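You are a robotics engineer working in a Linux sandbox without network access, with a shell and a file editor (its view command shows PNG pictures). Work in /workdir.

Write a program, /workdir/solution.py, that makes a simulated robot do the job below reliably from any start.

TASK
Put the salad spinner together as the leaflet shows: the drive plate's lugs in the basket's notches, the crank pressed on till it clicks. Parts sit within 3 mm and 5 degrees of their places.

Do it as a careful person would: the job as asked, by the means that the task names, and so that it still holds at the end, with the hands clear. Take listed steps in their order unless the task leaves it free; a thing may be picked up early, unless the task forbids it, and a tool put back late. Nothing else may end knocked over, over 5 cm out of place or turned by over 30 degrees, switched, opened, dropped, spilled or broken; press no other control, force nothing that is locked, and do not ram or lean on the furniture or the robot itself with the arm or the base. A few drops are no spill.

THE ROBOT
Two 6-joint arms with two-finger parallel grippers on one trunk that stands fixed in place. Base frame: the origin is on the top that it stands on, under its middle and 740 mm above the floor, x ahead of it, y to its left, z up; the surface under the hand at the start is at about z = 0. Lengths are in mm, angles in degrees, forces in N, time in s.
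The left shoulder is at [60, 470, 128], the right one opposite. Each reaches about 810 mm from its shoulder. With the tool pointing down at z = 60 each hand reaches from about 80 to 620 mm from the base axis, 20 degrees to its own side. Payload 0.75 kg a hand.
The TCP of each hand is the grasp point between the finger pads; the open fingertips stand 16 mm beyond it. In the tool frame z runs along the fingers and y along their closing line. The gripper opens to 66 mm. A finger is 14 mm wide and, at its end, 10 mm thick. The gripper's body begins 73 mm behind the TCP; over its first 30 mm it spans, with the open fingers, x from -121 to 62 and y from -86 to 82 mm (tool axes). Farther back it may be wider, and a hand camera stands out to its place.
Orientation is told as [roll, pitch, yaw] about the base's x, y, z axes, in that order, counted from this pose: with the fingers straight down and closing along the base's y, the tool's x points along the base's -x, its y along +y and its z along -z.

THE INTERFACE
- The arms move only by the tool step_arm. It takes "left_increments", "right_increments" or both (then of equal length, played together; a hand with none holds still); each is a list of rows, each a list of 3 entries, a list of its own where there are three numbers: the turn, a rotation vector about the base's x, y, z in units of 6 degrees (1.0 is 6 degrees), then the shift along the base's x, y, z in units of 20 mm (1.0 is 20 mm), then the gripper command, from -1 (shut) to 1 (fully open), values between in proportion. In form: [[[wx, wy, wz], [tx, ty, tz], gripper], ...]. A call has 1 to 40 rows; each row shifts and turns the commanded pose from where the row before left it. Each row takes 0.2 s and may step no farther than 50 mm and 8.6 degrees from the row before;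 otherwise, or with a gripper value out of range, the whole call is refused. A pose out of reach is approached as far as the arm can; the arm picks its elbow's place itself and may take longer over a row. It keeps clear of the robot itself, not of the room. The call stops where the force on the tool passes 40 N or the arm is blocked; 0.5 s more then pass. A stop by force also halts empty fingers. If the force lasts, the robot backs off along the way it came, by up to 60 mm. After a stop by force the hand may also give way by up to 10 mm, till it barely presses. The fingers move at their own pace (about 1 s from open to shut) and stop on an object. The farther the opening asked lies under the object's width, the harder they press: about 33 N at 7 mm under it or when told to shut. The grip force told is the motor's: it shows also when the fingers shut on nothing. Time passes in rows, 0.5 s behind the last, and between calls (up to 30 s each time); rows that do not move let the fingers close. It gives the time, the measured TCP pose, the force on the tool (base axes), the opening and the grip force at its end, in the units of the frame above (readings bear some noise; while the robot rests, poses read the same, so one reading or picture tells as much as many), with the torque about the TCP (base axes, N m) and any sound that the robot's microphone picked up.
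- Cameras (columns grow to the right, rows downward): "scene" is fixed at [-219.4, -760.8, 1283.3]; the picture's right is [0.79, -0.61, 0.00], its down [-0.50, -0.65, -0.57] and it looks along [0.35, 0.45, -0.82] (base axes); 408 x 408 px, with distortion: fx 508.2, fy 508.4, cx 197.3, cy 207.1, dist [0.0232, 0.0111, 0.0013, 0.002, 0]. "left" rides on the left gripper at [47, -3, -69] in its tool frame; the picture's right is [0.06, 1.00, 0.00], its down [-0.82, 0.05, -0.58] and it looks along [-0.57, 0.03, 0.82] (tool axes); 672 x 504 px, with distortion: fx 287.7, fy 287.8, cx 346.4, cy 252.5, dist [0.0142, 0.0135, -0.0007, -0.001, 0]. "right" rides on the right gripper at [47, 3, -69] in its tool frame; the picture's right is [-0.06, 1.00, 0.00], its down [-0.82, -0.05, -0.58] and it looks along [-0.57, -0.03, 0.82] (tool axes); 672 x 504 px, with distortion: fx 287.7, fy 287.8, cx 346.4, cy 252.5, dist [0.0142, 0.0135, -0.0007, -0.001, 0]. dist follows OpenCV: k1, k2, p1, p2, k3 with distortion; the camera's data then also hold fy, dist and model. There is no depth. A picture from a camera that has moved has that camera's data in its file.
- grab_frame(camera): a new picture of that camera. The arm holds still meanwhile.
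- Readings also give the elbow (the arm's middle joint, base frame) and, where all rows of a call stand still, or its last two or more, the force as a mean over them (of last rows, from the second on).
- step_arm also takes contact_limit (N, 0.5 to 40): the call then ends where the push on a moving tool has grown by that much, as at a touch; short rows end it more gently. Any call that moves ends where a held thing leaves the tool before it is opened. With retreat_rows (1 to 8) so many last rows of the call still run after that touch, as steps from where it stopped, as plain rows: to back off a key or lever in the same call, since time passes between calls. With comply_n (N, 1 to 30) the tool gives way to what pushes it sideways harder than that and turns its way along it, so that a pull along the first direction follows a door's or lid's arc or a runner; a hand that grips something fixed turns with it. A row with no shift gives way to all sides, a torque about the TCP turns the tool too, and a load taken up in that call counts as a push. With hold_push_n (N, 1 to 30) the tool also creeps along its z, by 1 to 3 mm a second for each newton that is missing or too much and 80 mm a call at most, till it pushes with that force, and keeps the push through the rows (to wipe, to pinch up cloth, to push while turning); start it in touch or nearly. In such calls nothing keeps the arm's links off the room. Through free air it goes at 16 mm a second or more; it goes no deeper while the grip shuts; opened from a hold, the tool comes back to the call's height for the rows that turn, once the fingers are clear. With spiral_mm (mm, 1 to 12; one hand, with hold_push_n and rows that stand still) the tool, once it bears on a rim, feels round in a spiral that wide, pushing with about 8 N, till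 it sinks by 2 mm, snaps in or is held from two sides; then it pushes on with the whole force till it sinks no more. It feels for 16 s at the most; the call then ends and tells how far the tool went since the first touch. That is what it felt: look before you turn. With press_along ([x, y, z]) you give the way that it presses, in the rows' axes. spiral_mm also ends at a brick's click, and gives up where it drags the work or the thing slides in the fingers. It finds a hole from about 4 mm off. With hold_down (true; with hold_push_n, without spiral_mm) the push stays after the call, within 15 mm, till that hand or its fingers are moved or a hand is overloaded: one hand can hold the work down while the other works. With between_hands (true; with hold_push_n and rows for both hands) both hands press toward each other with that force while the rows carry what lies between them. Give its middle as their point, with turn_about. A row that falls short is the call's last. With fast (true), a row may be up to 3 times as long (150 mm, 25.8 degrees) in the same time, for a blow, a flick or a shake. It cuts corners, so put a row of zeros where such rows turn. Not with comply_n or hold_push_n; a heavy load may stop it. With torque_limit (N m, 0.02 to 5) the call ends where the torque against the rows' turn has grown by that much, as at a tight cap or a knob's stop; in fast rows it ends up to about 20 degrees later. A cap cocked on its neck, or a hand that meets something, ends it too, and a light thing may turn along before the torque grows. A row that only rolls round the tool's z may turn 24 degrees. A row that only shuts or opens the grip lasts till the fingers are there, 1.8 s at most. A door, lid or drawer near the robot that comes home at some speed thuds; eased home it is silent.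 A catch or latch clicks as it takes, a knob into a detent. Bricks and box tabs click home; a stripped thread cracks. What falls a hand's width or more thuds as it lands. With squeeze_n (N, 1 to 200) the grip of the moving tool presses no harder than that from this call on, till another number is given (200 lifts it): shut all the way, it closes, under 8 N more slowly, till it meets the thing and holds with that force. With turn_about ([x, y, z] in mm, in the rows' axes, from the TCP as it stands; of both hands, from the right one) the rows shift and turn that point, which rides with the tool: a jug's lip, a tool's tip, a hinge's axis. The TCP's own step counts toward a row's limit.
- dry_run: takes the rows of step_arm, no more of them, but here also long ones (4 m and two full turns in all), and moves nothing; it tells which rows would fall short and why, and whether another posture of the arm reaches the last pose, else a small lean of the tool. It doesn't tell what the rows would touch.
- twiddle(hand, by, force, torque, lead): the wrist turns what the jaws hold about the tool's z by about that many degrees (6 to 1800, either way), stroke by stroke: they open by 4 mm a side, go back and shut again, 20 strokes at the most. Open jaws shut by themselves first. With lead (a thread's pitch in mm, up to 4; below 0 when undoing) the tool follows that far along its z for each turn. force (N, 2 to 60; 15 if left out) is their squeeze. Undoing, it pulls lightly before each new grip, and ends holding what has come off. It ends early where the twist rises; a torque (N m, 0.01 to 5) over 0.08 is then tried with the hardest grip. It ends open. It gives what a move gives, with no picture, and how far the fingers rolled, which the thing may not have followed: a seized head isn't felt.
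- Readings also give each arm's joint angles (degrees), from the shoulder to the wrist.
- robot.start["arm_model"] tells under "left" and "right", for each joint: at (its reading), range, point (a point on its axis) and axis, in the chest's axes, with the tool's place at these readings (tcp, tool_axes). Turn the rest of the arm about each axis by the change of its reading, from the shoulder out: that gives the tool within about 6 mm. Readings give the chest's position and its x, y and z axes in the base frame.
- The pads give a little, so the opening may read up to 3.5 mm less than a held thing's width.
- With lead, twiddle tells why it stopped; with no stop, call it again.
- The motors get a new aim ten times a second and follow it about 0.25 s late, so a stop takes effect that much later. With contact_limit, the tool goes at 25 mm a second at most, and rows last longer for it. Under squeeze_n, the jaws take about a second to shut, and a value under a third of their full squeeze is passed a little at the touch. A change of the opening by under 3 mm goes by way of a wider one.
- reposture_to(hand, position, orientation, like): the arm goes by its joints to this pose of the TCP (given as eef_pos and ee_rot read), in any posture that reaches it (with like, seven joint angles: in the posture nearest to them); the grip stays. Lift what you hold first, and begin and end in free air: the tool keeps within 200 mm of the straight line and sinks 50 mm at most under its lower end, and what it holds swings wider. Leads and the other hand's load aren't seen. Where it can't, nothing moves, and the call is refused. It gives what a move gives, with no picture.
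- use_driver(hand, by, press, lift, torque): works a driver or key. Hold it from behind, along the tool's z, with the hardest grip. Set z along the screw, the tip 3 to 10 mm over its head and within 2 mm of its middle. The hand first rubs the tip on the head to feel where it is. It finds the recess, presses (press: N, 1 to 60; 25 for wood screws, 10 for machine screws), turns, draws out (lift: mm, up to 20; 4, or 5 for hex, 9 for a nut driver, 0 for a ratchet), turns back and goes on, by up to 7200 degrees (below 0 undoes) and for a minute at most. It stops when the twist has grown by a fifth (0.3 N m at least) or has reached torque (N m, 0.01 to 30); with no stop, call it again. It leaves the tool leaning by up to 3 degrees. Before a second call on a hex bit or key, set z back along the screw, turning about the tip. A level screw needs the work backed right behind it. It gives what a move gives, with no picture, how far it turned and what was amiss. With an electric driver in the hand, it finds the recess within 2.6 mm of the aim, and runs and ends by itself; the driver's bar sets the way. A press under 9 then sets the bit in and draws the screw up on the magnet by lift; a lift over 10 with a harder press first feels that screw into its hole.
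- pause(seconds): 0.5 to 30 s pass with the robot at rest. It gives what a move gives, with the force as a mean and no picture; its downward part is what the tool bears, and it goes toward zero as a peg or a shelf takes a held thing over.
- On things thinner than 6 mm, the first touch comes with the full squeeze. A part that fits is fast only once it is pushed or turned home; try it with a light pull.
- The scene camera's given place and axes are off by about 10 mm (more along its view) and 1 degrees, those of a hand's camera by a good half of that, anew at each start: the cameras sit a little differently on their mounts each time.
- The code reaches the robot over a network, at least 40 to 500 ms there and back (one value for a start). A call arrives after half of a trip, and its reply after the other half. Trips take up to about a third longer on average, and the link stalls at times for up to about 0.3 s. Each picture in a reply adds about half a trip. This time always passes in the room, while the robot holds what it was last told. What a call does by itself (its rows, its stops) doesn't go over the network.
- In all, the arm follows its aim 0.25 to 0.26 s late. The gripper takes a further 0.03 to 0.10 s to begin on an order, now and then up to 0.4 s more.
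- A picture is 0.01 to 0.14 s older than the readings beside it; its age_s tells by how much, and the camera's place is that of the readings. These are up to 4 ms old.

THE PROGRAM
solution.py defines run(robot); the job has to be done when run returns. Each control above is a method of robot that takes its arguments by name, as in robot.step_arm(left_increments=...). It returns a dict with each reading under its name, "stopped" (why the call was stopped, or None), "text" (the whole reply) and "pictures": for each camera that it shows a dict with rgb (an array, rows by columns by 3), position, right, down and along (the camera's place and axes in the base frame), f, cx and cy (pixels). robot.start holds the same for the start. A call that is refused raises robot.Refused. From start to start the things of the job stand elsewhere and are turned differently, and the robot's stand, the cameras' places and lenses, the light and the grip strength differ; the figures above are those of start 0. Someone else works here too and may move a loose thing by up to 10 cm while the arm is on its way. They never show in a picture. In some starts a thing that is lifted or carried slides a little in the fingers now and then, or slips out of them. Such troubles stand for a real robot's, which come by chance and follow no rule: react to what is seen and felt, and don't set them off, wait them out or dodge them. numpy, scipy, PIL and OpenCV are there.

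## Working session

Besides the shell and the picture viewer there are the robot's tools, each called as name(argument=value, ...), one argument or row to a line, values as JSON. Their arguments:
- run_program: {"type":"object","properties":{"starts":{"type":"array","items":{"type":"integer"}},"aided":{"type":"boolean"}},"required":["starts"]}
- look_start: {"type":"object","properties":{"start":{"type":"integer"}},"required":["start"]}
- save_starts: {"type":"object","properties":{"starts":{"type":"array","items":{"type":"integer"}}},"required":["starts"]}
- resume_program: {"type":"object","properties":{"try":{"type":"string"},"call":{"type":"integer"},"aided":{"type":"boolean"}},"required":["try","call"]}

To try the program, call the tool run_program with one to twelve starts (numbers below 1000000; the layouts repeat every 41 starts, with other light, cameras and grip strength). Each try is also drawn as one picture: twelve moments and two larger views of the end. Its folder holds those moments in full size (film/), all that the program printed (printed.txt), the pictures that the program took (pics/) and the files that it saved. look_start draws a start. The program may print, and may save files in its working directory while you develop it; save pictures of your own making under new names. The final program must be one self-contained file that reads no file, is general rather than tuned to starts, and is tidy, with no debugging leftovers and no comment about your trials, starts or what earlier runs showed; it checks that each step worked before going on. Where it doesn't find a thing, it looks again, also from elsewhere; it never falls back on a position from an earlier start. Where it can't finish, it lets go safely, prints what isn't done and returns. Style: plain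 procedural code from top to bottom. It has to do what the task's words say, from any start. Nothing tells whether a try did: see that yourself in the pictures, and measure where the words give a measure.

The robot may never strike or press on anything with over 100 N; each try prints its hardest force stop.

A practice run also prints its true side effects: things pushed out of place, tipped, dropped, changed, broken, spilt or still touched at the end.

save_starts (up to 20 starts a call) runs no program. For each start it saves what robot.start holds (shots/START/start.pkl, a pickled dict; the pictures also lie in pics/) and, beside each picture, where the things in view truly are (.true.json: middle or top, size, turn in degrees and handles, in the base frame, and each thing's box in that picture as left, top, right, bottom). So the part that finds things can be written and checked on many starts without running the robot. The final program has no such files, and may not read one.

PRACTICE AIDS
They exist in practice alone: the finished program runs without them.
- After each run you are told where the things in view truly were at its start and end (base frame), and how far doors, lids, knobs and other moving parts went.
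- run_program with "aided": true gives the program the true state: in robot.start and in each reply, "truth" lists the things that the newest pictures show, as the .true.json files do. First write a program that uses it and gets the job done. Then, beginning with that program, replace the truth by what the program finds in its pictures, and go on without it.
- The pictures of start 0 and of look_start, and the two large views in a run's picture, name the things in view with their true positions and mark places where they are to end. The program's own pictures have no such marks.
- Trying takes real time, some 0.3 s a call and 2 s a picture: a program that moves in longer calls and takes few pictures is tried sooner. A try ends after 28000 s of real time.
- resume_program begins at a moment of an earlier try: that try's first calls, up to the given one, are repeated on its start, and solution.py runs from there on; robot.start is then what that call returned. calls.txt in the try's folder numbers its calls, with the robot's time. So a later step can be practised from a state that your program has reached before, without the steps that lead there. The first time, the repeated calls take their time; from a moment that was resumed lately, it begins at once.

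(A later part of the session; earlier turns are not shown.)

```bash
cd /workdir; cat src/2_vision.py
```

```text
# ------------------------------------------------------------- edge models
# An edge is a row: point (3), tangent (3), colour channel. Seen from outside,
# the channel is higher on the tangent's left; with EITHER added, on either side.

GREEN, WHITE, PALE, DARK, EITHER = range(5)


def edge_rows(points, tangents, channel):
    points = np.array(points, float)
    return np.c_[points, np.broadcast_to(tangents, points.shape), np.full(len(points), channel)]


def circle(radius, height, angles, channel=GREEN, inside=1):
    """A circle's edges at these angles, or at so many; the channel is higher inside (1) or outside (-1)."""
    angles = np.radians(np.arange(angles) * 360 / angles if np.isscalar(angles) else angles)
    out = np.c_[np.cos(angles), np.sin(angles), 0 * angles]
    return edge_rows(radius * out + height * UP, inside * np.cross(UP, out), channel)


def facing(edges, eye, slope=0):
    """Above 0 where a round wall, whose normal rises by slope, faces the eye."""
    normals = unit(edges[:, :3] * [1, 1, 0]) * np.cos(np.radians(slope)) + UP * np.sin(np.radians(slope))
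    return (normals * unit(eye - edges[:, :3])).sum(1)


def seen_through(edges, eye, radius, height):
    """Those edges that the eye sees through a round opening above them."""
    share = (height - edges[:, 2:3]) / (eye[2] - edges[:, 2:3])
    crossing = edges[:, :2] + share * (eye[:2] - edges[:, :2])
    return edges[(np.linalg.norm(crossing, axis=1) < radius) & (eye[2] > height)]


def rim(eye, end, radius, height, angles, channel=GREEN, bevel=0., slope=0):
    """The part of an upper (end 1) or lower (end -1) rim that lies in the outline."""
    above = 1 if eye[2] > height else -1
    outer = circle(radius, height - bevel, angles, channel, above)
    upper = circle(radius - bevel, height, angles, channel, above)
    edges = np.where(above * facing(outer, eye, 45)[:, None] < 0, upper, outer)
    return edges[above * end * facing(outer, eye, slope) < -.045]


def flanks(eye, radius, low, high, channel=GREEN, flare=0.):
    """The two straight outlines of a cylinder or cone, whose radius is given at height 0."""
    half = np.degrees(np.arccos(np.clip((radius + flare * eye[2]) / max(np.hypot(*eye[:2]), 1e-6), -1, 1)))
    rows = []
    for side in (1, -1):
        out = about_z(bearing(eye) + side * half)[:, 0]
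        along = flare * out + UP
        rows.append(edge_rows(radius * out + np.linspace(low, high, 6)[:, None] * along, side * along, channel))
    return np.vstack(rows)[:12 if half > 25 else 0]


def between_lugs(margin):
    return (np.linspace(margin, 90 - margin, 20) + np.arange(0, 360, 90)[:, None]).ravel()


def bowl_edges(eye):
    floor = np.vstack([circle(69.1, 3.8, 80), circle(57.9, .1, 80, inside=-1)])
    return [circle(19.85, 7.1, 40, WHITE), seen_through(floor, eye, 80, 85), rim(eye, 1, 86, 85, 80, PALE, slope=-9)]


def basket_edges(eye):
    floor = []
    for radius, inside in ((24, 1), (35.9, -1), (40, 1), (52, -1)):
        ring = circle(radius, 2.75, np.arange(10, 360, 20), inside=inside)
        ring[:, 2] *= inside * facing(ring, eye) < 0
        floor.append(ring)
    wall = [circle(radius, height, np.arange(5, 360, 10), inside=inside) for radius, height, inside in
            ((72.6, 74.3, -1), (72, 57, 1), (68.7, 53, -1), (67.3, 33.8, 1), (63.8, 29.9, -1))]
    for radius, height in ((71.65, 68), (67.1, 47)):
        ribs = circle(radius, height, 36)
        out = unit(ribs[:, :3] * [1, 1, 0])
        for side in (1, -1):
            deep = side * ((eye - ribs[:, :3]) * ribs[:, 3:6]).sum(1, keepdims=True) > 0
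            wall.append(edge_rows(ribs[:, :3] + 2.2 * side * ribs[:, 3:6] + 2.1 * deep * out,
                                  -side * (.2 * out + UP), GREEN))
    wall = np.vstack(wall)
    return [rim(eye, 1, 76, 88, between_lugs(10), bevel=.7), seen_through(np.vstack(floor), eye, 70, 88),
            seen_through(wall[facing(wall, eye, -11) < -.15], eye, 73, 88),
            rim(eye, -1, 59, 0, 60, slope=-12), flanks(eye, 59, 5, 70, flare=.219)]


def plate_edges(eye):
    border = circle(76, 8, between_lugs(8), WHITE)
    mark = np.vstack([edge_rows([[x, 4 * side, 8] for x in np.linspace(62.5, 73.5, 6)], [-side, 0, 0], GREEN)
                      for side in (1, -1)] + [edge_rows([[60, y, 8] for y in (-1.5, 0, 1.5)], [0, -1, 0], GREEN)])
    marks = [edge_rows(mark[:, :3] @ turn.T, mark[:, 3:6] @ turn.T, GREEN) for turn in map(about_z, (0, 90, 180, 270))]
    return [border[facing(border, eye) < .15]] + marks


def lid_edges(eye):
    top = circle(82.5, 27.75, 60, WHITE)
    rings = np.vstack([circle(70.3, 28.4, 90), circle(66.4, 28.4, 90, inside=-1)])
    return [in_outline(rings, eye, SOLIDS['lid'][2:]), rim(eye, 1, 22, 42, 36, bevel=1.7), rim(eye, -1, 22, 28.4, 36),
            flanks(eye, 22, 30, 39), rim(eye, -1, 91, 0, 60, WHITE), top[facing(top, eye) < -.5]]


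def crank_edges(eye):
    solids, from_knob = SOLIDS['crank'], eye - [KNOB, 0, 0]
    hub = np.vstack([rim(eye, 1, 11.9, 20.8, 36, bevel=1.3), rim(eye, -1, 11.9, 0, 36), flanks(eye, 11.9, 2, 18)])
    knob = np.vstack([rim(from_knob, 1, 12, 37.6, 36, WHITE + EITHER, 3.3), flanks(from_knob, 12, 13, 32, WHITE + EITHER)])
    knob[:, 0] += KNOB
    arm = []
    for side in (1, -1):
        beside = int(side * eye[1] > 7.45 + .054 * eye[0])
        for height, way in ((5.6, (eye[2] > 5.6) - beside), (0, beside - (eye[2] < 0))):
            if way:
                arm.append(edge_rows([[x, side * (7.45 + .054 * x), height] for x in np.linspace(14, 63, 17)],
                                     [-side * way, -.054 * way, 0], GREEN))
    return [in_outline(hub, eye, solids[1:]), in_outline(knob, eye, solids[:1])] + [
        in_outline(edges, eye, [solids[0], (KNOB, 12, 8, 38)]) for edges in arm]


def in_outline(edges, eye, solids, pose=LEVEL):
    """Those edges that lie neither before nor behind these solids."""
    rays = edges[:, None, :3] + unit(eye - edges[:, :3])[:, None] * np.arange(-60, 90, 2.)[:, None]
    return edges[solid_distance(solids, pose, rays).min(1) > 1]


MODELS = {'bowl': bowl_edges, 'basket': basket_edges, 'plate': plate_edges, 'lid': lid_edges, 'crank': crank_edges}


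def signature(name, turn):
    """Pairs of points, with their channels, whose contrast shows a part so turned from anywhere above."""
    def pairs(channel, high, low, count, x=0):
        ring = circle(1, 0, count)[:, :3] @ (np.eye(3) if name == 'crank' else turn.T)
        return np.c_[np.hstack([radius * ring + turn @ [x, 0, z] for radius, z in (high, low)]), np.full(count, channel)]

    return np.vstack({
        'bowl': [pairs(GREEN, (64, 2), (50, 2), 16), pairs(GREEN, (64, 2), (78, 2), 16),
                 pairs(WHITE, (13, 7), (27, 7), 10)],
        'basket': [pairs(GREEN, (74, 82), (86, 88), 24), pairs(GREEN, (14, 3), (100, 88), 8)],
        'plate': [pairs(WHITE, (70, 8), (83, 8), 24), pairs(WHITE, (40, 8), (83, 8), 10)],
        'lid': [pairs(GREEN, (68, 28), (59, 28), 16), pairs(GREEN, (68, 28), (77, 28), 16),
                pairs(GREEN, (14, 38), (38, 28), 8)],
        'crank': [pairs(GREEN, (5, 14), (25, 10), 8), pairs(GREEN, (3, 4), (26, 4), 6, 26),
                  pairs(WHITE, (4, 30), (26, 22), 6, KNOB)]}[name])


# ---------------------------------------------------------------- pictures

def pixels(view, points):
    """Where points of the camera's frame show in its picture."""
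    depth = np.maximum(points[..., 2], 1e-3)
    x, y = np.clip(points[..., 0] / depth, -3, 3), np.clip(points[..., 1] / depth, -3, 3)
    k1, k2, p1, p2, k3 = view['dist']
    r2 = x * x + y * y
    stretch = 1 + r2 * (k1 + r2 * (k2 + r2 * k3))
    return np.stack([view['f'] * (x * stretch + 2 * p1 * x * y + p2 * (r2 + 2 * x * x)) + view['cx'],
                     view['fy'] * (y * stretch + p1 * (r2 + 2 * y * y) + 2 * p2 * x * y) + view['cy']], -1)


def sample(image, places):
    rows = places.reshape(len(places), -1, 2).astype(np.float32)
    values = cv2.remap(image, rows, None, cv2.INTER_LINEAR, borderMode=cv2.BORDER_REPLICATE)
    return values.reshape(places.shape[:-1] + image.shape[2:])


def channel_at(image, places, channels):
    return np.take_along_axis(sample(image, places), np.broadcast_to(
        channels.astype(int) % EITHER, places.shape[:-1])[..., None], -1)[..., 0]


def either_way(fall, channels):
    return np.where(channels < EITHER, fall, np.maximum(fall, -.6 * fall))


def develop(hand, picture, mask_fingers=True):
    """A picture with its colour channels and the area that the hand's own fingers leave free."""
    rgb = cv2.GaussianBlur(picture['rgb'].astype(np.float32), (0, 0), .6)
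    red, green, blue = np.moveaxis(rgb, -1, 0)
    total, least, most = red + green + blue + 30, rgb.min(2), rgb.max(2)
    channels = np.dstack([3 * (green - (red + blue) / 2) / total,
                          .5 * np.log(least + 20) + 1.5 * (least + 10) / (most + 10),
                          3 * (blue + 10) / total, -np.log(total + 15)])
    view = dict(picture, hand=hand, smooth=rgb, channels=channels, blurred=cv2.GaussianBlur(channels, (0, 0), 2))
    free = np.zeros(total.shape, np.uint8)
    free[1:-1, 1:-1] = 1
    for side in (1, -1) if mask_fingers else ():
        root, tip, heel, knuckle = pixels(view, carried(inverse(mount[hand]), finger_corners(hand, side)))
        outline = [root + 3 * (root - tip), tip, heel, knuckle, knuckle + [700 * side, -60], [1500 * side, 1500]]
        cv2.fillPoly(free, [np.int32(outline)], 0)
    view['free'] = cv2.distanceTransform(free, cv2.DIST_L2, 3)
    return view


def finger_corners(hand, side):
    return (FINGER + [0, opening[hand] / 2, 0]) * [1, side, 1]


def hidden(view, name, points):
    """Which points of the camera's frame lie behind the other hand or behind a later part."""
    camera, other = camera_pose(view['hand']), OTHER[view['hand']]
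    balls = arm_balls(other, true_joints(other))
    centres, rays = carried(inverse(camera), balls[:, :3]), unit(points)
    along = np.clip(rays @ centres.T, 0, np.linalg.norm(points, axis=1, keepdims=True))
    covered = (np.linalg.norm(along[..., None] * rays[:, None] - centres, axis=2) < balls[:, 3] + 1).any(1)
    sights = carried(camera, points[:, None] - rays[:, None] * np.arange(0, 240, 4.)[:, None])
    for later in PARTS[PARTS.index(name) + 1:]:
        if later not in missing:
            covered |= solid_distance(SOLIDS[later], part_pose(later), sights).min(1) < 1.5
    return covered


def visible_edges(view, name, pose):
    eye = inverse(pose)[:3, 3]
    edges = np.vstack(MODELS[name](eye))
    if name == 'crank' and 'lid' in fitted:  # it does not stand out against the lid's green hub
        edges = in_outline(edges, eye, SOLIDS['lid'][2:], inverse(camera_pose(view['hand']) @ pose) @ part_pose('lid'))
    points = carried(pose, edges[:, :3])
    shown = (sample(view['free'], pixels(view, points)) > 3) & (points[:, 2] > 25) if len(edges) else []
    return edges[shown][~hidden(view, name, points[shown])]


def normals_at(view, points, tangents):
    """Pixels of edge points, and the direction in which their channel falls."""
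    places = pixels(view, points)
    along = unit(pixels(view, points + .1 * tangents) - places)
    return places, np.stack([-along[..., 1], along[..., 0]], -1)


def contrasts(view, edges, poses, image='blurred', width=2.5):
    """For each pose, how strongly the picture shows the edges."""
    turns = np.swapaxes(poses[:, :3, :3], 1, 2)
    places, normals = normals_at(view, edges[:, :3] @ turns + poses[:, None, :3, 3], edges[:, 3:6] @ turns)
    fall = (channel_at(view[image], places - width * normals, edges[:, 6])
            - channel_at(view[image], places + width * normals, edges[:, 6]))
    return (np.clip(either_way(fall, edges[:, 6]), -.25, .25) * (sample(view['free'], places) > 3)).sum(1)


def find_edges(view, places, normals, channels, reach):
    """Along each normal, the place where its channel falls most, and whether there is one."""
    steps = np.arange(-reach - 2, reach + 2.1, .5)
    probes = places[:, None] + steps[:, None] * normals[:, None]
    fall = -2 * np.gradient(channel_at(view['channels'], probes, channels[:, None]), axis=1)
    fall = either_way(fall, channels[:, None]) * (sample(view['free'], probes) > 3)
    row, best = np.arange(len(places)), 4 + (fall * (1 - .3 * (steps / reach) ** 2))[:, 4:-4].argmax(1)
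    found = fall[row, best] > .025
    colours = sample(view['smooth'], probes)
    change = np.einsum('ijk,ik->ij', np.gradient(colours, axis=1), colours[row, best + 3] - colours[row, best - 3])
    best += change[row[:, None], best[:, None] + np.arange(-2, 3)].argmax(1) - 2
    before, peak, after = change[row, best - 1], change[row, best], change[row, best + 1]
    offset = steps[best] + .5 * np.clip(.5 * (before - after) / np.minimum(before - 2 * peak + after, -1e-6), -1, 1)
    return places + offset[:, None] * normals, found


def refine(view, edges_for, guess, doubt, reaches):
    """Draw a pose onto the picture's edges: the pose, its information, and the edges met and sought."""
    pose, pull = guess, np.linalg.inv(doubt)
    for reach in reaches:
        edges = edges_for(pose)
        if len(edges) < 15:
            return dict(pose=pose, met=0, sought=len(edges))
        places, normals = normals_at(view, carried(pose, edges[:, :3]), edges[:, 3:6] @ pose[:3, :3].T)
        targets, found = find_edges(view, places, normals, edges[:, 6], reach)
        for _ in range(3):
            points = carried(pose, edges[:, :3])
            miss = ((targets - pixels(view, points)) * normals).sum(1)
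            depth = np.maximum(points[:, 2:], 10)
            push = view['f'] / depth * np.c_[normals, -(normals * points[:, :2] / depth).sum(1)]
            slope = np.c_[push, np.radians(np.cross(points - pose[:3, 3], push))]
            scale = reach / 5
            weighted = slope.T * found / (1 + (miss / scale) ** 2) / (.4 + scale ** 2)
            information = weighted @ slope
            pose = nudged(pose, np.linalg.solve(information + pull, weighted @ miss - pull @ difference(pose, guess)))
    return dict(pose=pose, information=information, met=(found & (np.abs(miss) < 1)).sum(), sought=len(edges))


def search(view, edges, guess, doubt, seed):
    """The pose near a guess that shows the edges best, by rounds of ever narrower random trials."""
    dice, middle = np.random.default_rng(seed), np.zeros(6)
    for _ in range(5):
        changes = dice.multivariate_normal(middle, doubt, 400)
        best = changes[np.argsort(-contrasts(view, edges, np.array([nudged(guess, c) for c in changes])))[:25]]
        middle, doubt = best[:10].mean(0), np.cov(best.T) + .1 * doubt
    return nudged(guess, best[0])


def calibrate_camera(hand, picture):
    """Find a camera's true mount from the edges of the fingers that it sees."""
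    told_mount[hand] = inverse(forward(hand, joints[hand])) @ told_camera(picture)
    view, rows = develop(hand, picture, mask_fingers=False), []
    for side in (1, -1):
        corners = carried(inverse(told_mount[hand]), finger_corners(hand, side))
        for i, shares in enumerate((np.linspace(.15, .96, 24), np.linspace(.15, .85, 6), np.linspace(.04, .8, 16))):
            along = corners[i + 1] - corners[i]
            rows.append(edge_rows(corners[i] + shares[:, None] * along, -side * unit(along), DARK))
    edges, steps = np.vstack(rows), np.arange(-17.6, 18, 1.6)
    shifts = np.array([frame([x, y, z]) for x in steps for y in steps for z in steps])
    guess = shifts[contrasts(view, edges[::2], shifts, width=4).argmax()]
    fit = refine(view, lambda pose: edges, guess, spread(5, .35), (10, 6, 4, 3, 3))
    mount[hand] = told_mount[hand] @ inverse(fit['pose'])
    return fit['met'] > .6 * fit['sought']


def told_camera(picture):
    left, _, right = np.linalg.svd(np.array([picture['right'], picture['down'], picture['along']]).T)
    return frame(picture['position'], left @ right)


# ----------------------------------------------------------- finding parts

def quality(fit):
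    return fit['met'] / (fit['sought'] + 12)


def fit_part(view, name, guess, doubt):
    """Fit a part's model from a close guess, trying each turn about its axis too."""
    def edges_for(pose):
        return visible_edges(view, name, pose)

    reach = np.clip(4.5 * view['f'] / np.linalg.norm(guess[:3, 3]), 4, 12)
    fit = refine(view, edges_for, guess, doubt, (reach, (reach + 3) / 2, 3, 2.5))
    if name in ('basket', 'plate') and fit['met'] > 15:
        turned = [fit['pose'] @ frame(turn=about_z(angle)) for angle in np.arange(-.5, .5, 1.25 / PERIOD[name]) * PERIOD[name]]
        best = turned[contrasts(view, edges_for(fit['pose']), np.array(turned), 'channels', 1.5).argmax()]
        if np.linalg.norm(difference(best, fit['pose'])) > 2:
            fit = max(fit, refine(view, edges_for, best, doubt, (4, 3, 2.5)), key=quality)
    return fit


def track(view, name, guess, doubt):
    """Fit a part's model near where it is expected."""
    edges = visible_edges(view, name, guess)
    fit = fit_part(view, name, guess, doubt + spread(4, 4))
    for seed in range(3):
        if quality(fit) > .72 or len(edges) < 20:
            break
        start = search(view, edges, guess, doubt + spread(2 + 2 * seed, 1.5 + 2 * seed), seed)
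        other = fit_part(view, name, start, spread(6, 6))
        if quality(other) > quality(fit) + .05:
            fit = other
    return fit


def seat_height(name):
    return sum(SEAT[part] for part in PARTS[1:PARTS.index(name) + 1])


def first_places():
    """Where the parts stood at first, beginning with the bowl; the work area's middle for those not yet found."""
    return np.array(layout or [part_pose(name)[:3, 3] if name in anchor else MIDDLE for name in PARTS])


def resting_poses(name):
    """Where a part may be: pairs of a turn and of the places for it."""
    def near(other, distance):
        return ground[np.linalg.norm(ground[:, :2] - part_pose(other)[:2, 3], axis=1) < distance]

    def lifted(places, heights):
        return np.vstack([places + height * UP for height in heights])

    ground = np.array(np.meshgrid(np.arange(60, 580, 4.), np.arange(-680, 680, 4.), [0.])).reshape(3, -1).T
    if 'bowl' in anchor and name != 'bowl':  # leave out what the leaflet with its drawings covers
        x, y, _ = (ground - first_places()[0]).T
        ground = ground[(x < LEAFLET + (90 if name in fallen else 15)) | (np.abs(y) > 260)]
    spots = lifted(ground, (-9, 5, 19))
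    if name in fitted[1:]:
        spots = np.vstack([spots, lifted(ground, seat_height(name) + np.array([-7, 7]))])
    elif BELOW.get(name) in fitted and 'bowl' in anchor:
        spots = np.vstack([spots, lifted(near('bowl', 110), np.arange(33, seat_height(name) + 50, 14))])
    poses = [(about_z(yaw), spots) for yaw in (range(0, 360, 15) if name == 'crank' else [0])]
    if name in fallen:
        spots = lifted(near(name, 260), [BOARD / 2])
        if name == 'crank':
            spots = np.vstack([spots, lifted(near('lid', 85), [seat_height('lid') + 28])])
        leans = ([rotation([roll, 0, 0]) for roll in (84, -84)] if name == 'crank' else
                 [about_y(tilt) for tilt in (20, 40, 60, 78)])
        for lean in leans:
            rest = spots - height_range(name, frame(turn=lean))[0] * UP
            poses += [(about_z(yaw) @ lean, rest) for yaw in range(0, 360, 15 if name == 'crank' else 24)]
    return poses


def promising_poses(view, name):
    """The few poses in the base frame at which the picture shows a part's signature best."""
    def shown_at(points):
        return pixels(view, carried(to_camera, points))

    def score(some):
        ends = [shown_at(some[:, None] + pairs[:, i:i + 3]) for i in (0, 3)]
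        high, low = (channel_at(view['blurred'], end, pairs[:, 6]) for end in ends)
        shown = np.minimum(*(sample(view['free'], end) for end in ends)) > 2
        return (np.clip(high - low, -.3, .3) * shown).sum(1) / (shown.sum(1) + 12)

    def worth_trying(some):
        middles = shown_at(some + 12 * turn[:, 2])
        if name == 'crank':
            return (sample(view['free'], middles) > 3) & (sample(view['blurred'], middles)[:, GREEN] > .15)
        return (np.abs(middles - size / 2) < size / 2 + 30).all(1)

    to_camera, size, peaks = inverse(camera_pose(view['hand'])), np.array(view['free'].shape[::-1]), []
    for turn, spots in resting_poses(name):
        pairs, spots = signature(name, turn), spots[in_batches(worth_trying, spots)]
        scores = in_batches(score, spots) if len(spots) else np.zeros(1)
        for _ in range(4):
            if scores.max() > .03:
                peaks.append((scores.max(), frame(spots[scores.argmax()], turn)))
                scores[np.linalg.norm(spots - peaks[-1][1][:3, 3], axis=1) < 25] = 0
    poses = []
    for _, pose in sorted(peaks, key=lambda peak: -peak[0]):
        if all(np.linalg.norm(difference(pose, other)) > 35 for other in poses):
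            poses.append(pose)
    return poses[:10 if name in fallen else 5]


def detect(view, name):
    """Seek a part all over the work area that a picture shows."""
    camera, fits = camera_pose(view['hand']), []
    for guess in promising_poses(view, name):
        fit = track(view, name, inverse(camera) @ guess, spread([3, 3, 6], 3 + 4 * (tilt_of(guess) > 0)))
        pose = camera @ fit['pose']
        if (tilt_of(pose) < (110 if name in fallen else 25) and abs(pose[2, 3] - guess[2, 3]) < 35
                and height_range(name, pose)[0] > -30 and fit['sought'] > 50):
            fits.append(fit)
            if quality(fit) > .78:
                break
    return max(fits, key=quality, default=None)


def in_batches(function, rows):
    return np.concatenate([function(rows[i:i + 4000]) for i in range(0, len(rows), 4000)])


def notch_angle(view, pose):
    """Where a notch lies in the fitted basket's frame, if the far rim shows that clearly."""
    angles = np.arange(360.)
    band = circle(76, 85.5, angles)
    points = carried(pose, band[:, :3])
    places = pixels(view, points)
    shown = (facing(band, inverse(pose)[:3, 3]) < -.15) & (sample(view['free'], places) > 3) & (points[:, 2] > 25)
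    shown &= ~hidden(view, 'basket', points)
    if shown.sum() < 80:
        return None
    green = sample(view['channels'], places)[:, GREEN]
    dip = np.median(green[shown]) - green
    depths = []
    for angle in range(0, 180, 20):
        inside = shown & (np.abs(wrapped(angles - angle, 90)) < 4.5)
        depths.append(dip[inside].sum() / (inside.sum() + 3))
    second, first = np.sort(depths)[-2:]
    return 20 * np.argmax(depths) if first > .1 and first - second > .07 else None


def fit_noise(name, fit):
    """How far a fitted pose may be off: by its edges, and by what the model leaves out."""
    sight, axis, distance = unit(fit['pose'][:3, 3]), fit['pose'][:3, 2], np.linalg.norm(fit['pose'][:3, 3])
    small = name == 'crank'
    noise = np.linalg.inv(fit['information'] + 1e-4 * np.eye(6)) + spread(.1 + .0006 * distance, 1 if small else .25)
    noise[:3, :3] += np.outer(sight, sight) * (distance * (.015 if small else .003)) ** 2
    noise[3:, 3:] += np.outer(axis, axis) * (0 if name in PERIOD else 1e4)
    return noise


def recognise(view, name, anywhere):
    """Look for a part in a picture, where it was or else anywhere, and tell the filter."""
    hand, fit = view['hand'], None
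    if name not in missing:
        guess, slope = expected(hand, name)
        fit = track(view, name, guess, slope @ covariance @ slope.T)
        absent = quality(fit) < .3 or quality(fit) < .64 and contradicts(hand, name, fit['pose'], fit_noise(name, fit))
        if absent and anywhere and len(visible_edges(view, name, guess)) > 50:
            missing.add(name)
        if absent or quality(fit) < .45:
            fit = None
    if fit is None and anywhere:
        fit = detect(view, name)
        if fit is not None and quality(fit) < .64:
            fit = None
    if fit is None:
        return False
    seen = fit['pose']
    if name == 'basket':
        seen = turned_to_notch(view, seen)
    elif name == 'plate' and name not in missing:
        seen = seen @ frame(turn=about_z(90 * round(yaw_of(inverse(seen) @ guess) / 90)))
    fuse(hand, name, seen, fit_noise(name, fit))
    return True


def turned_to_notch(view, seen):
    """Turn the basket's frame, as seen and as known, so that its x points to a notch."""
    angle = notch_angle(view, seen)
    if angle is not None:
        seen = seen @ frame(turn=about_z(angle))
        events.add('notches')
    if 'basket' not in missing:
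        known = inverse(camera_pose(view['hand'])) @ part_pose('basket')
        slip = frame(turn=about_z(10 * round(yaw_of(inverse(known) @ seen) / 10)))
        if angle is None:
            seen = seen @ inverse(slip)
        else:
            anchor['basket'] = anchor['basket'] @ slip
    return seen


def glance(robot, hand, names, anywhere=()):
    """Take a picture with a hand's camera; tell which of these parts it shows."""
    picture = robot.grab_frame(camera=hand)['pictures'][hand]
    joints[hand] = joints_for(hand, told_camera(picture) @ inverse(told_mount[hand]))
    view = develop(hand, picture)
    return {name for name in names if recognise(view, name, name in anywhere)}
```

```bash
cd /workdir; sed -n 1,400p src/3_act.py
```

```text
# ---------------------------------------------------------------- planning

TILTS, ANGLES = range(-34, 63, 8), np.arange(0, 360, 15)  # of the grasps that are tried
APPROACH = 95.  # from so far back the fingers come straight at a part
DETOUR, HOPELESS = 7., 120.  # the cost of setting a part down on its way, and of a plan that is not worth trying


def excess(value, low, high, scale):
    return (np.maximum(np.maximum(low - value, value - high), 0) / scale) ** 2


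def strain(q):
    """A cost for joints near their limits, for a stretched or folded arm and for a straight wrist."""
    soft = excess(q[1:], [-30, 55, -25, 30, -45], [35, 145, 25, 105, 45], [14, 14, 25, 9, 45])
    hard = excess(q[1:], [-65, 27, -110, 10, -140], [62, 166, 110, 121, 140], 1)
    return soft.sum() + hard.sum()


def standing(names=PARTS):
    return [name for name in names if name in anchor and name not in holder]


def room_to(solids, pose, balls):
    return (solid_distance(solids, pose, balls[:, :3]) - balls[:, 3]).min()


def clearance(balls, names=PARTS):
    """The least room between an arm's balls and the boards or these parts."""
    return min([room_to(SOLIDS[name], part_pose(name), balls) for name in standing(names)]
               + [(balls[:, 2] - balls[:, 3]).min() - BOARD])


def room_between(balls, others):
    return (np.linalg.norm(balls[:, None, :3] - others[:, :3], axis=2) - balls[:, 3:] - others[:, 3]).min()


def trespass(hand, balls):
    """A cost for leaving the space over the parts: toward the leaflet, the sides or the robot's own body."""
    x, y, z, radius = balls.T
    places = np.vstack([first_places()] + [part_pose(name)[:3, 3] for name in standing()])
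    return (excess((x + radius - .5 * z).max(), -np.inf, max(places[0, 0] + LEAFLET, places[:, 0].max() + 15), 15)
            + excess((y + radius).max(), -np.inf, places[0, 1] + SIDE_ROOM, 5)
            + excess((y - radius)[z - radius < 170].min(initial=1e3), places[:, 1].min() - 130, np.inf, 25)
            + excess((np.hypot(x, y) - radius).min(), 80, np.inf, 12)
            + excess(room_to(PEDESTAL, frame(SHOULDER[hand] * [1, 1, 0]), balls), 14, np.inf, 3))


def pose_cost(hand, tool, touching=(), others=()):
    """What speaks against a pose; the fingers may be close to the parts they are touching."""
    q = joints_for(hand, tool)
    if strain(q) > 100:
        return strain(q)
    balls = arm_balls(hand, q)
    fingers = balls[:10] + [0, 0, 20 * bool(touching), 0]
    room = min(clearance(balls[10:]), clearance(fingers, [name for name in PARTS if name not in touching]))
    cost = strain(q) + trespass(hand, balls) + excess(room, 25, np.inf, 7) + excess(room, 5, np.inf, 1)
    return cost + sum(excess(room_between(balls, other), 55, np.inf, 10) for other in others)


def free_air_cost(hand, tool):
    q = joints_for(hand, tool)
    return strain(q) if strain(q) > 100 else strain(q) + trespass(hand, arm_balls(hand, q))


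def vantage(hand, point, elevation, distance, others=()):
    """A tool pose from which the camera looks down on a point, about at this angle and distance."""
    choices = []
    for swing in range(-60, 61, 20):
        for steeper in (-8, 0, 8, 16):
            for under in (2, 12, 22):
                turn = aimed(bearing(point - SHOULDER[hand]) + swing, 55 - elevation - steeper + under)
                for scale in (.85, 1, 1.15, 1.4):
                    sight = about_y(under - 35)[:, 2] * distance * scale
                    tool = frame(point - turn @ (mount[hand][:3, 3] + sight), turn)
                    fancy = (steeper / 10) ** 2 + ((under - 18) / 14) ** 2 + ((scale - 1) / .2) ** 2
                    choices.append((fancy + strain(joints_for(hand, tool)), tool, fancy))
    least, best = np.inf, None
    for bound, tool, fancy in sorted(choices, key=lambda choice: choice[0]):
        cost = fancy + pose_cost(hand, tool, others=others) if bound < least else np.inf
        if cost < least:
            least, best = cost, tool
    return best


def grasp_pose(name, part, heading, tilt, side):
    """The tool's pose on a part: round its middle, or on one side of the basket's rim."""
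    turn = aimed(heading, tilt)
    position = side * BASKET_RIM * turn[:, 1] - turn @ PAD
    position[2] = TIP_HEIGHT[name] - (FINGER[1:3] @ turn.T)[:, 2].min()
    return frame(part[:3, 3], leaning(part)) @ frame(position, turn)


def seat_pose(name):
    """Where a part belongs, as the part below it now stands."""
    below = part_pose(BELOW[name])
    top = {'basket': 7, 'plate': 88, 'lid': 40, 'crank': 50}[name]
    position = carried(below, top * UP) + (SEAT[name] - top) * UP
    return frame(position, about_z(yaw_of(below)))


def crank_cost(stance, angle, tilt):
    """A cost for a grasp on the crank that comes near the knob, hides it from the camera, or meets the hub askew."""
    tool = stance @ grasp_pose('crank', LEVEL, angle, tilt, 0)
    fingers = np.vstack([finger_balls(WIDTH['crank']), finger_balls(OPENING['crank'])])
    room, along = room_to(SOLIDS['crank'][3:], inverse(tool), fingers), tool[2, 1] ** 2
    return (excess(room, 6, np.inf, 4) + 50 * along * (1 - along)
            + 1.2 * abs(np.sin(np.radians(angle))) + .3 * (np.cos(np.radians(angle)) < 0))


def grasp_costs(name, pose, lift, angles=ANGLES):
    """For each hand, tilt and side, the costs of the grasps round a part that stands so and is lifted so high."""
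    def cost(hand, tilt, side, angle):
        tool = grasp_pose(name, pose, yaw_of(pose) + angle, tilt, side)
        return (pose_cost(hand, tool, [name] + (fitted if is_on_stack(pose) else []))
                + max(free_air_cost(hand, raised(tool, lift)), free_air_cost(hand, backed(tool, APPROACH)))
                + 8 * sum(np.linalg.norm(difference(tool, failed)) < 20 for failed in failed_grasps))

    return dict(pose=pose, costs={
        grasp: np.array([cost(*grasp, angle) if angle in angles else np.inf for angle in ANGLES])
        for grasp in product(HANDS, TILTS, (1, -1) if name == 'basket' else (0,))})


def plan_carry(name, start, goal, turn_costs=0 * ANGLES, stance=LEVEL):
    """The best hand and grasp for taking a part from start to goal, both as given by grasp_costs.

    Both are poses of the stance, a frame in the part. It may end turned from the goal by any
    of the ANGLES, at the cost that turn_costs gives.
    """
    headings, last_headings = (yaw_of(end['pose']) + ANGLES for end in (start, goal))
    steps = np.arange(len(ANGLES))
    turning = (wrapped(last_headings - headings[:, None]) / 100) ** 2 + np.array(turn_costs)[steps - steps[:, None]]
    plans = []
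    for (hand, tilt, side), costs in start['costs'].items():
        if name == 'crank':
            costs = [cost + crank_cost(stance, angle, tilt) if cost < HOPELESS else cost
                     for angle, cost in zip(ANGLES, costs)]
        total = np.array(costs)[:, None] + goal['costs'][hand, tilt, side] + turning + ((tilt - 14) / 20) ** 2
        first, last = np.unravel_index(total.argmin(), total.shape)
        plans.append(dict(cost=total.min(), hand=hand, tilt=tilt, side=side, heading=headings[first],
                          last_heading=last_headings[last], goal=goal['pose'], stance=stance))
    return cheapest(plans)


def cheapest(plans):
    return min(plans, key=lambda plan: plan['cost'], default=dict(cost=np.inf))


def turns_by(step):
    return np.where(ANGLES % step, np.inf, 0)


def free_spots(name):
    """Places round the bowl where a part can be set down, clear of the others."""
    spots = [frame(part_pose('bowl')[:3, 3] * [1, 1, 0] + about_z(angle) @ [distance, 0, GROUND])
             for angle in (90, -90, 120, -120, 150, -150) for distance in (200, 280)]
    return [spot for spot in spots if spot[0, 3] > 110
            and all(np.linalg.norm(spot[:2, 3] - shoulder[:2]) > 125 + RADIUS[name] for shoulder in SHOULDER.values())
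            and all(apart(spot, part_pose(other)) > RADIUS[name] + RADIUS[other] + 12
                    for other in standing() if other != name)][:6]


def plan_relay(name, start, seat):
    """The best way to take a part to a free spot, counting the way on from there to its seat."""
    stops = [grasp_costs(name, spot, 90) for spot in free_spots(name)]
    return cheapest(plan_carry(name, start, stop, 0 * ANGLES + DETOUR + plan_carry(name, stop, seat)['cost'])
                    for stop in stops)


def crank_stance(pose, lean):
    """For a crank on its side, the frame that is level when it is rolled about its arm till it leans so far."""
    hub = frame(14 * UP)
    return hub @ frame(turn=rotation([-lean * np.sign(pose[2, 1]), 0, 0])) @ inverse(hub)


def grounded(stance, pose):
    """The crank's stance, levelled and set on the ground under a pose."""
    return frame(np.r_[pose[:2, 3], GROUND - height_range('crank', inverse(stance))[0]], about_z(yaw_of(pose)))


def plan_righting(pose):
    """Roll a crank on its side, where it lies, so far up that it settles on its foot."""
    stance = crank_stance(pose, 18)
    start, goal = (grasp_costs('crank', end, 45, (90, 270)) for end in (pose @ stance, grounded(stance, pose @ stance)))
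    return plan_carry('crank', start, goal, turns_by(360), stance)


def plan_fetch(pose):
    """Take a crank on its side to a free spot, and lay it down there as is best for righting it."""
    stance = crank_stance(pose, 90)
    start, plans = grasp_costs('crank', pose @ stance, 90), []
    for spot in free_spots('crank'):
        goal = grounded(stance, spot)
        onward = [np.inf if turn % 30 else plan_righting(goal @ frame(turn=about_z(turn)) @ inverse(stance))['cost']
                  for turn in ANGLES]
        plans.append(plan_carry('crank', start, grasp_costs('crank', goal, 90), np.add(onward, DETOUR), stance))
    return cheapest(plans)


def plan_for(name):
    """The best next move for a part: onto its seat, or else to where it can be fitted from."""
    pose = part_pose(name)
    if name == 'crank' and tilt_of(pose) > 50:
        plans = [] if is_on_stack(pose) else [plan_righting(pose)]
        return cheapest(plans + ([plan_fetch(pose)] if cheapest(plans)['cost'] > 2 * DETOUR else []))
    start, seat = grasp_costs(name, pose, 90), grasp_costs(name, seat_pose(name), HOVER[name])
    plans = [] if is_on_stack(pose) else [
        dict(plan_carry(name, start, seat, turns_by(90 if name == 'plate' else 15)), to_seat=True)]
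    return cheapest(plans + ([plan_relay(name, start, seat)] if cheapest(plans)['cost'] > DETOUR else []))


# ------------------------------------------------------------------ motion

def take_readings(reply):
    for hand in HANDS:
        roll, pitch, yaw = reply[hand + '_ee_rot']
        turn = about_z(yaw) @ about_y(pitch) @ rotation([roll, 0, 0]) @ aimed(0, 0)
        joints[hand] = joints_for(hand, frame(reply[hand + '_eef_pos'], turn))
        opening[hand] = reply[hand + '_finger_gap']
    if any(sound in str(reply.get('heard')) for sound in ('snap', 'click')):
        events.add('click')
    for name, hand in list(holder.items()):
        if opening[hand] < max(1.5, WIDTH[name] - 5) or 'left the tool' in str(reply.get('stopped')):
            print(f'The {name} has slipped out of the fingers.')
            under = part_pose(name)[:3, 3] * [1, 1, 0]
            del holder[name]
            restart(name, frame(under), spread(30, 15))
            missing.add(name)
            fallen.add(name)


def send(robot, hand, rows):
    """Play rows of (shift, turn); False where the robot stopped early or fell short."""
    for first in range(0, len(rows), 40):
        try:
            reply = robot.step_arm(**{hand + '_increments': [
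                [(row[3:] / 6).tolist(), (row[:3] / 20).tolist(), grip_order[hand]] for row in rows[first:first + 40]]})
        except robot.Refused as refusal:
            print('A move was refused:', refusal)
            return False
        take_readings(reply)
        if reply['stopped'] or 'out of reach' in reply['text']:
            return False
    return True


def follow(robot, hand, path, pressing=False):
    """Lead the tool through poses, with each joint's aim ahead by what friction takes."""
    start, errors, ahead, way = joints[hand], joint_errors(hand), lag[hand], np.zeros(6)
    q, aim, rows = start, forward(hand, start + ahead), []
    ahead = ahead if pressing else np.clip(ahead, -PLAY, PLAY)
    for pose in path:
        target = joints_for(hand, pose) - errors
        moving = np.abs(target - q) > .06
        way, q = np.where(moving, np.sign(target - q), way), np.where(moving, target, q)
        ahead = np.where(moving, way * PLAY, ahead)
        change = difference(forward(hand, q + ahead), aim)
        count = int(max(np.linalg.norm(change[:3]) / 48, np.linalg.norm(change[3:]) / 8.3)) + 1
        rows += [change / count] * count
        aim = nudged(aim, change)
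    finished = send(robot, hand, rows + [np.zeros(6)] * 2)
    behind = q + ahead - joints[hand]
    if not pressing:
        behind = np.where(way * (joints[hand] - start) > .15, way * PLAY, np.clip(behind, -PLAY, PLAY))
    lag[hand] = behind * finished
    let_sway(hand, 5 * np.abs(joints[hand] - start).sum())
    return finished


def line(start, end, pace):
    change = difference(end, start)
    count = int(max(np.linalg.norm(change[:3]) / pace, np.linalg.norm(change[3:]) / 5.5)) + 1
    return [nudged(start, change * (i + 1) / count) for i in range(count)]


def swing(hand, start, end):
    """The poses on the way from start to end when all joints turn evenly."""
    first, last = joints_for(hand, start), joints_for(hand, end)
    return [forward(hand, q) for q in np.linspace(first, last, int(np.abs(last - first).max() / 4) + 2)[1:]]


def move(robot, hand, poses, pace=25, pressing=False):
    """Go along straight lines through poses."""
    starts = [tool_pose(hand)] + poses
    return follow(robot, hand, [step for pair in zip(starts, poses) for step in line(*pair, pace)], pressing)


def settle(robot, hand, tool, pace, tolerance):
    """Go to a pose and correct what is left, sideways above all."""
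    for _ in range(3):
        if not move(robot, hand, [tool], pace):
            return False
        if np.linalg.norm(difference(tool, tool_pose(hand)) * [1, 1, .3, 1, 1, 1]) < tolerance:
            break
    return True


def arm_now(hand):
    return arm_balls(hand, true_joints(hand))


def travel(robot, hand, tool):
    """Take an empty hand to a pose, by as high a way as the things in between ask for."""
    here, other, ways = tool_pose(hand), arm_now(OTHER[hand]), []
    for height, inward in ((0, 0), (170, 0), (230, 0), (230, 70), (290, 70), (290, 150)):
        ends = [nudged(pose, np.r_[inward * unit(SHOULDER[hand][:2] - pose[:2, 3]), max(0, height - pose[2, 3]), 0, 0, 0])
                for pose in (here, tool)]
        path, cost = line(here, ends[0], 30) + swing(hand, *ends) + line(ends[1], tool, 30), 0
        for pose in path[1:-1]:
            q = joints_for(hand, pose)
            balls = arm_balls(hand, q)
            cost = max(cost, excess(clearance(balls), 30, np.inf, 7) + trespass(hand, balls) + strain(q) / 4
                       + excess(room_between(balls, other), 45, np.inf, 10))
        ways.append((cost + .3 * len(ways), path))
    return follow(robot, hand, min(ways, key=lambda way: way[0])[1])


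def set_opening(robot, hand, width):
    order = float(np.clip(width / 33 - 1, -1, 1))
    if order != grip_order[hand]:
        grip_order[hand] = order
        send(robot, hand, [np.zeros(6)])


def park(robot, hand):
    """Lift a hand clear, on its own side."""
    side = np.sign(SHOULDER[hand][1])
    travel(robot, hand, frame([290, 400 * side, 270], aimed(-15 * side, -5)))


def reach(robot, hand, tool):
    """Take a hand to a pose, with the other one out of its way."""
    if room_between(arm_balls(hand, joints_for(hand, tool)), arm_now(OTHER[hand])) < 35:
        park(robot, OTHER[hand])
    return travel(robot, hand, tool)


def look_at(robot, hand, point, elevation, distance):
    reach(robot, hand, vantage(hand, point, elevation, distance, [arm_now(OTHER[hand])]))


def hands_for(point):
    """The hands that can look at a point, the nearer one first."""
    near, far = sorted(HANDS, key=lambda hand: np.linalg.norm(point - SHOULDER[hand]))
    return [near, far][:1 + (np.linalg.norm(point - SHOULDER[far]) < 760)]


# ----------------------------------------------------------------- looking

def survey(robot):
    """Look over the work area with both cameras. This also calibrates the arms."""
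    for hand in HANDS:
        side = np.sign(SHOULDER[hand][1])
        for y, elevation in ((90, 50), (230, 80), (420, 70)):
            look_at(robot, hand, np.array([280, y * side, 20.]), elevation, 320)
            glance(robot, hand, PARTS, set(missing))
    for hand in HANDS:
        covariance[SLOT[hand][:6], SLOT[hand][:6]] += .15 ** 2


def locate(robot, name):
    """Seek a part where it was last, then all over the work area; a find has to hold from a second place."""
    last = part_pose(name)[:3, 3] if name in anchor else MIDDLE
    places = sorted((np.array([x, y, 20.]) for x in (190, 310, 430) for y in range(-450, 451, 180)),
                    key=lambda place: np.linalg.norm(place - last))
    views = [(hand, last + 30 * UP, elevation) for elevation in (68, 48) for hand in hands_for(last)]
    views += [(hands_for(place)[0], place, elevation) for elevation in (75, 55) for place in places]
    for hand, point, elevation in views:
        look_at(robot, hand, point, elevation, 300)
        if glance(robot, hand, [name], [name]):
            point = carried(part_pose(name), 20 * UP)
            look_at(robot, hands_for(point)[0], point, 60, 220)
            if glance(robot, hands_for(point)[0], [name], [name]):
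                return True
    print(f'The {name} is not to be found.')
    return False


def watch(robot, name, plan):
    """Post the free hand's camera beside the spinner and check the part that the next one goes on."""
    carrier, below = plan['hand'], BELOW[name]
    first, last = (grasp_pose(name, pose, plan[heading], plan['tilt'], plan['side'])
                   for pose, heading in ((part_pose(name), 'heading'), (plan['goal'], 'last_heading')))
    over, way = raised(last, HOVER[name]), []
    for tool in [first, last, backed(first, APPROACH), backed(last, 80)] + line(first, over, 80):
        way.append(arm_balls(carrier, joints_for(carrier, tool)))
    way.append(np.array([np.r_[pose[:3, 3] + 20 * UP, RADIUS[name] - 30]
                         for pose in line(part_pose(name), raised(plan['goal'], HOVER[name]), 50)]))
    before = part_pose(below)
    point = before[:3, 3] * [1, 1, 0] + {'basket': 60, 'plate': 90, 'lid': 110, 'crank': 120}[name] * UP
    events.discard('notches')
    for elevation in (44, 34, 58) if name == 'basket' else (34, 46, 58):
        reach(robot, OTHER[carrier], vantage(OTHER[carrier], point, elevation, 255, np.vstack(way)[None]))
        if glance(robot, OTHER[carrier], [below], [below]) and (name != 'plate' or 'notches' in events):
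            return stack_stands() and apart(before, part_pose(below)) < 25
    missing.add(below)
    return False


def stack_stands():
    """Whether the topmost fitted part, as last seen, is still down; those under it have then moved with it."""
```

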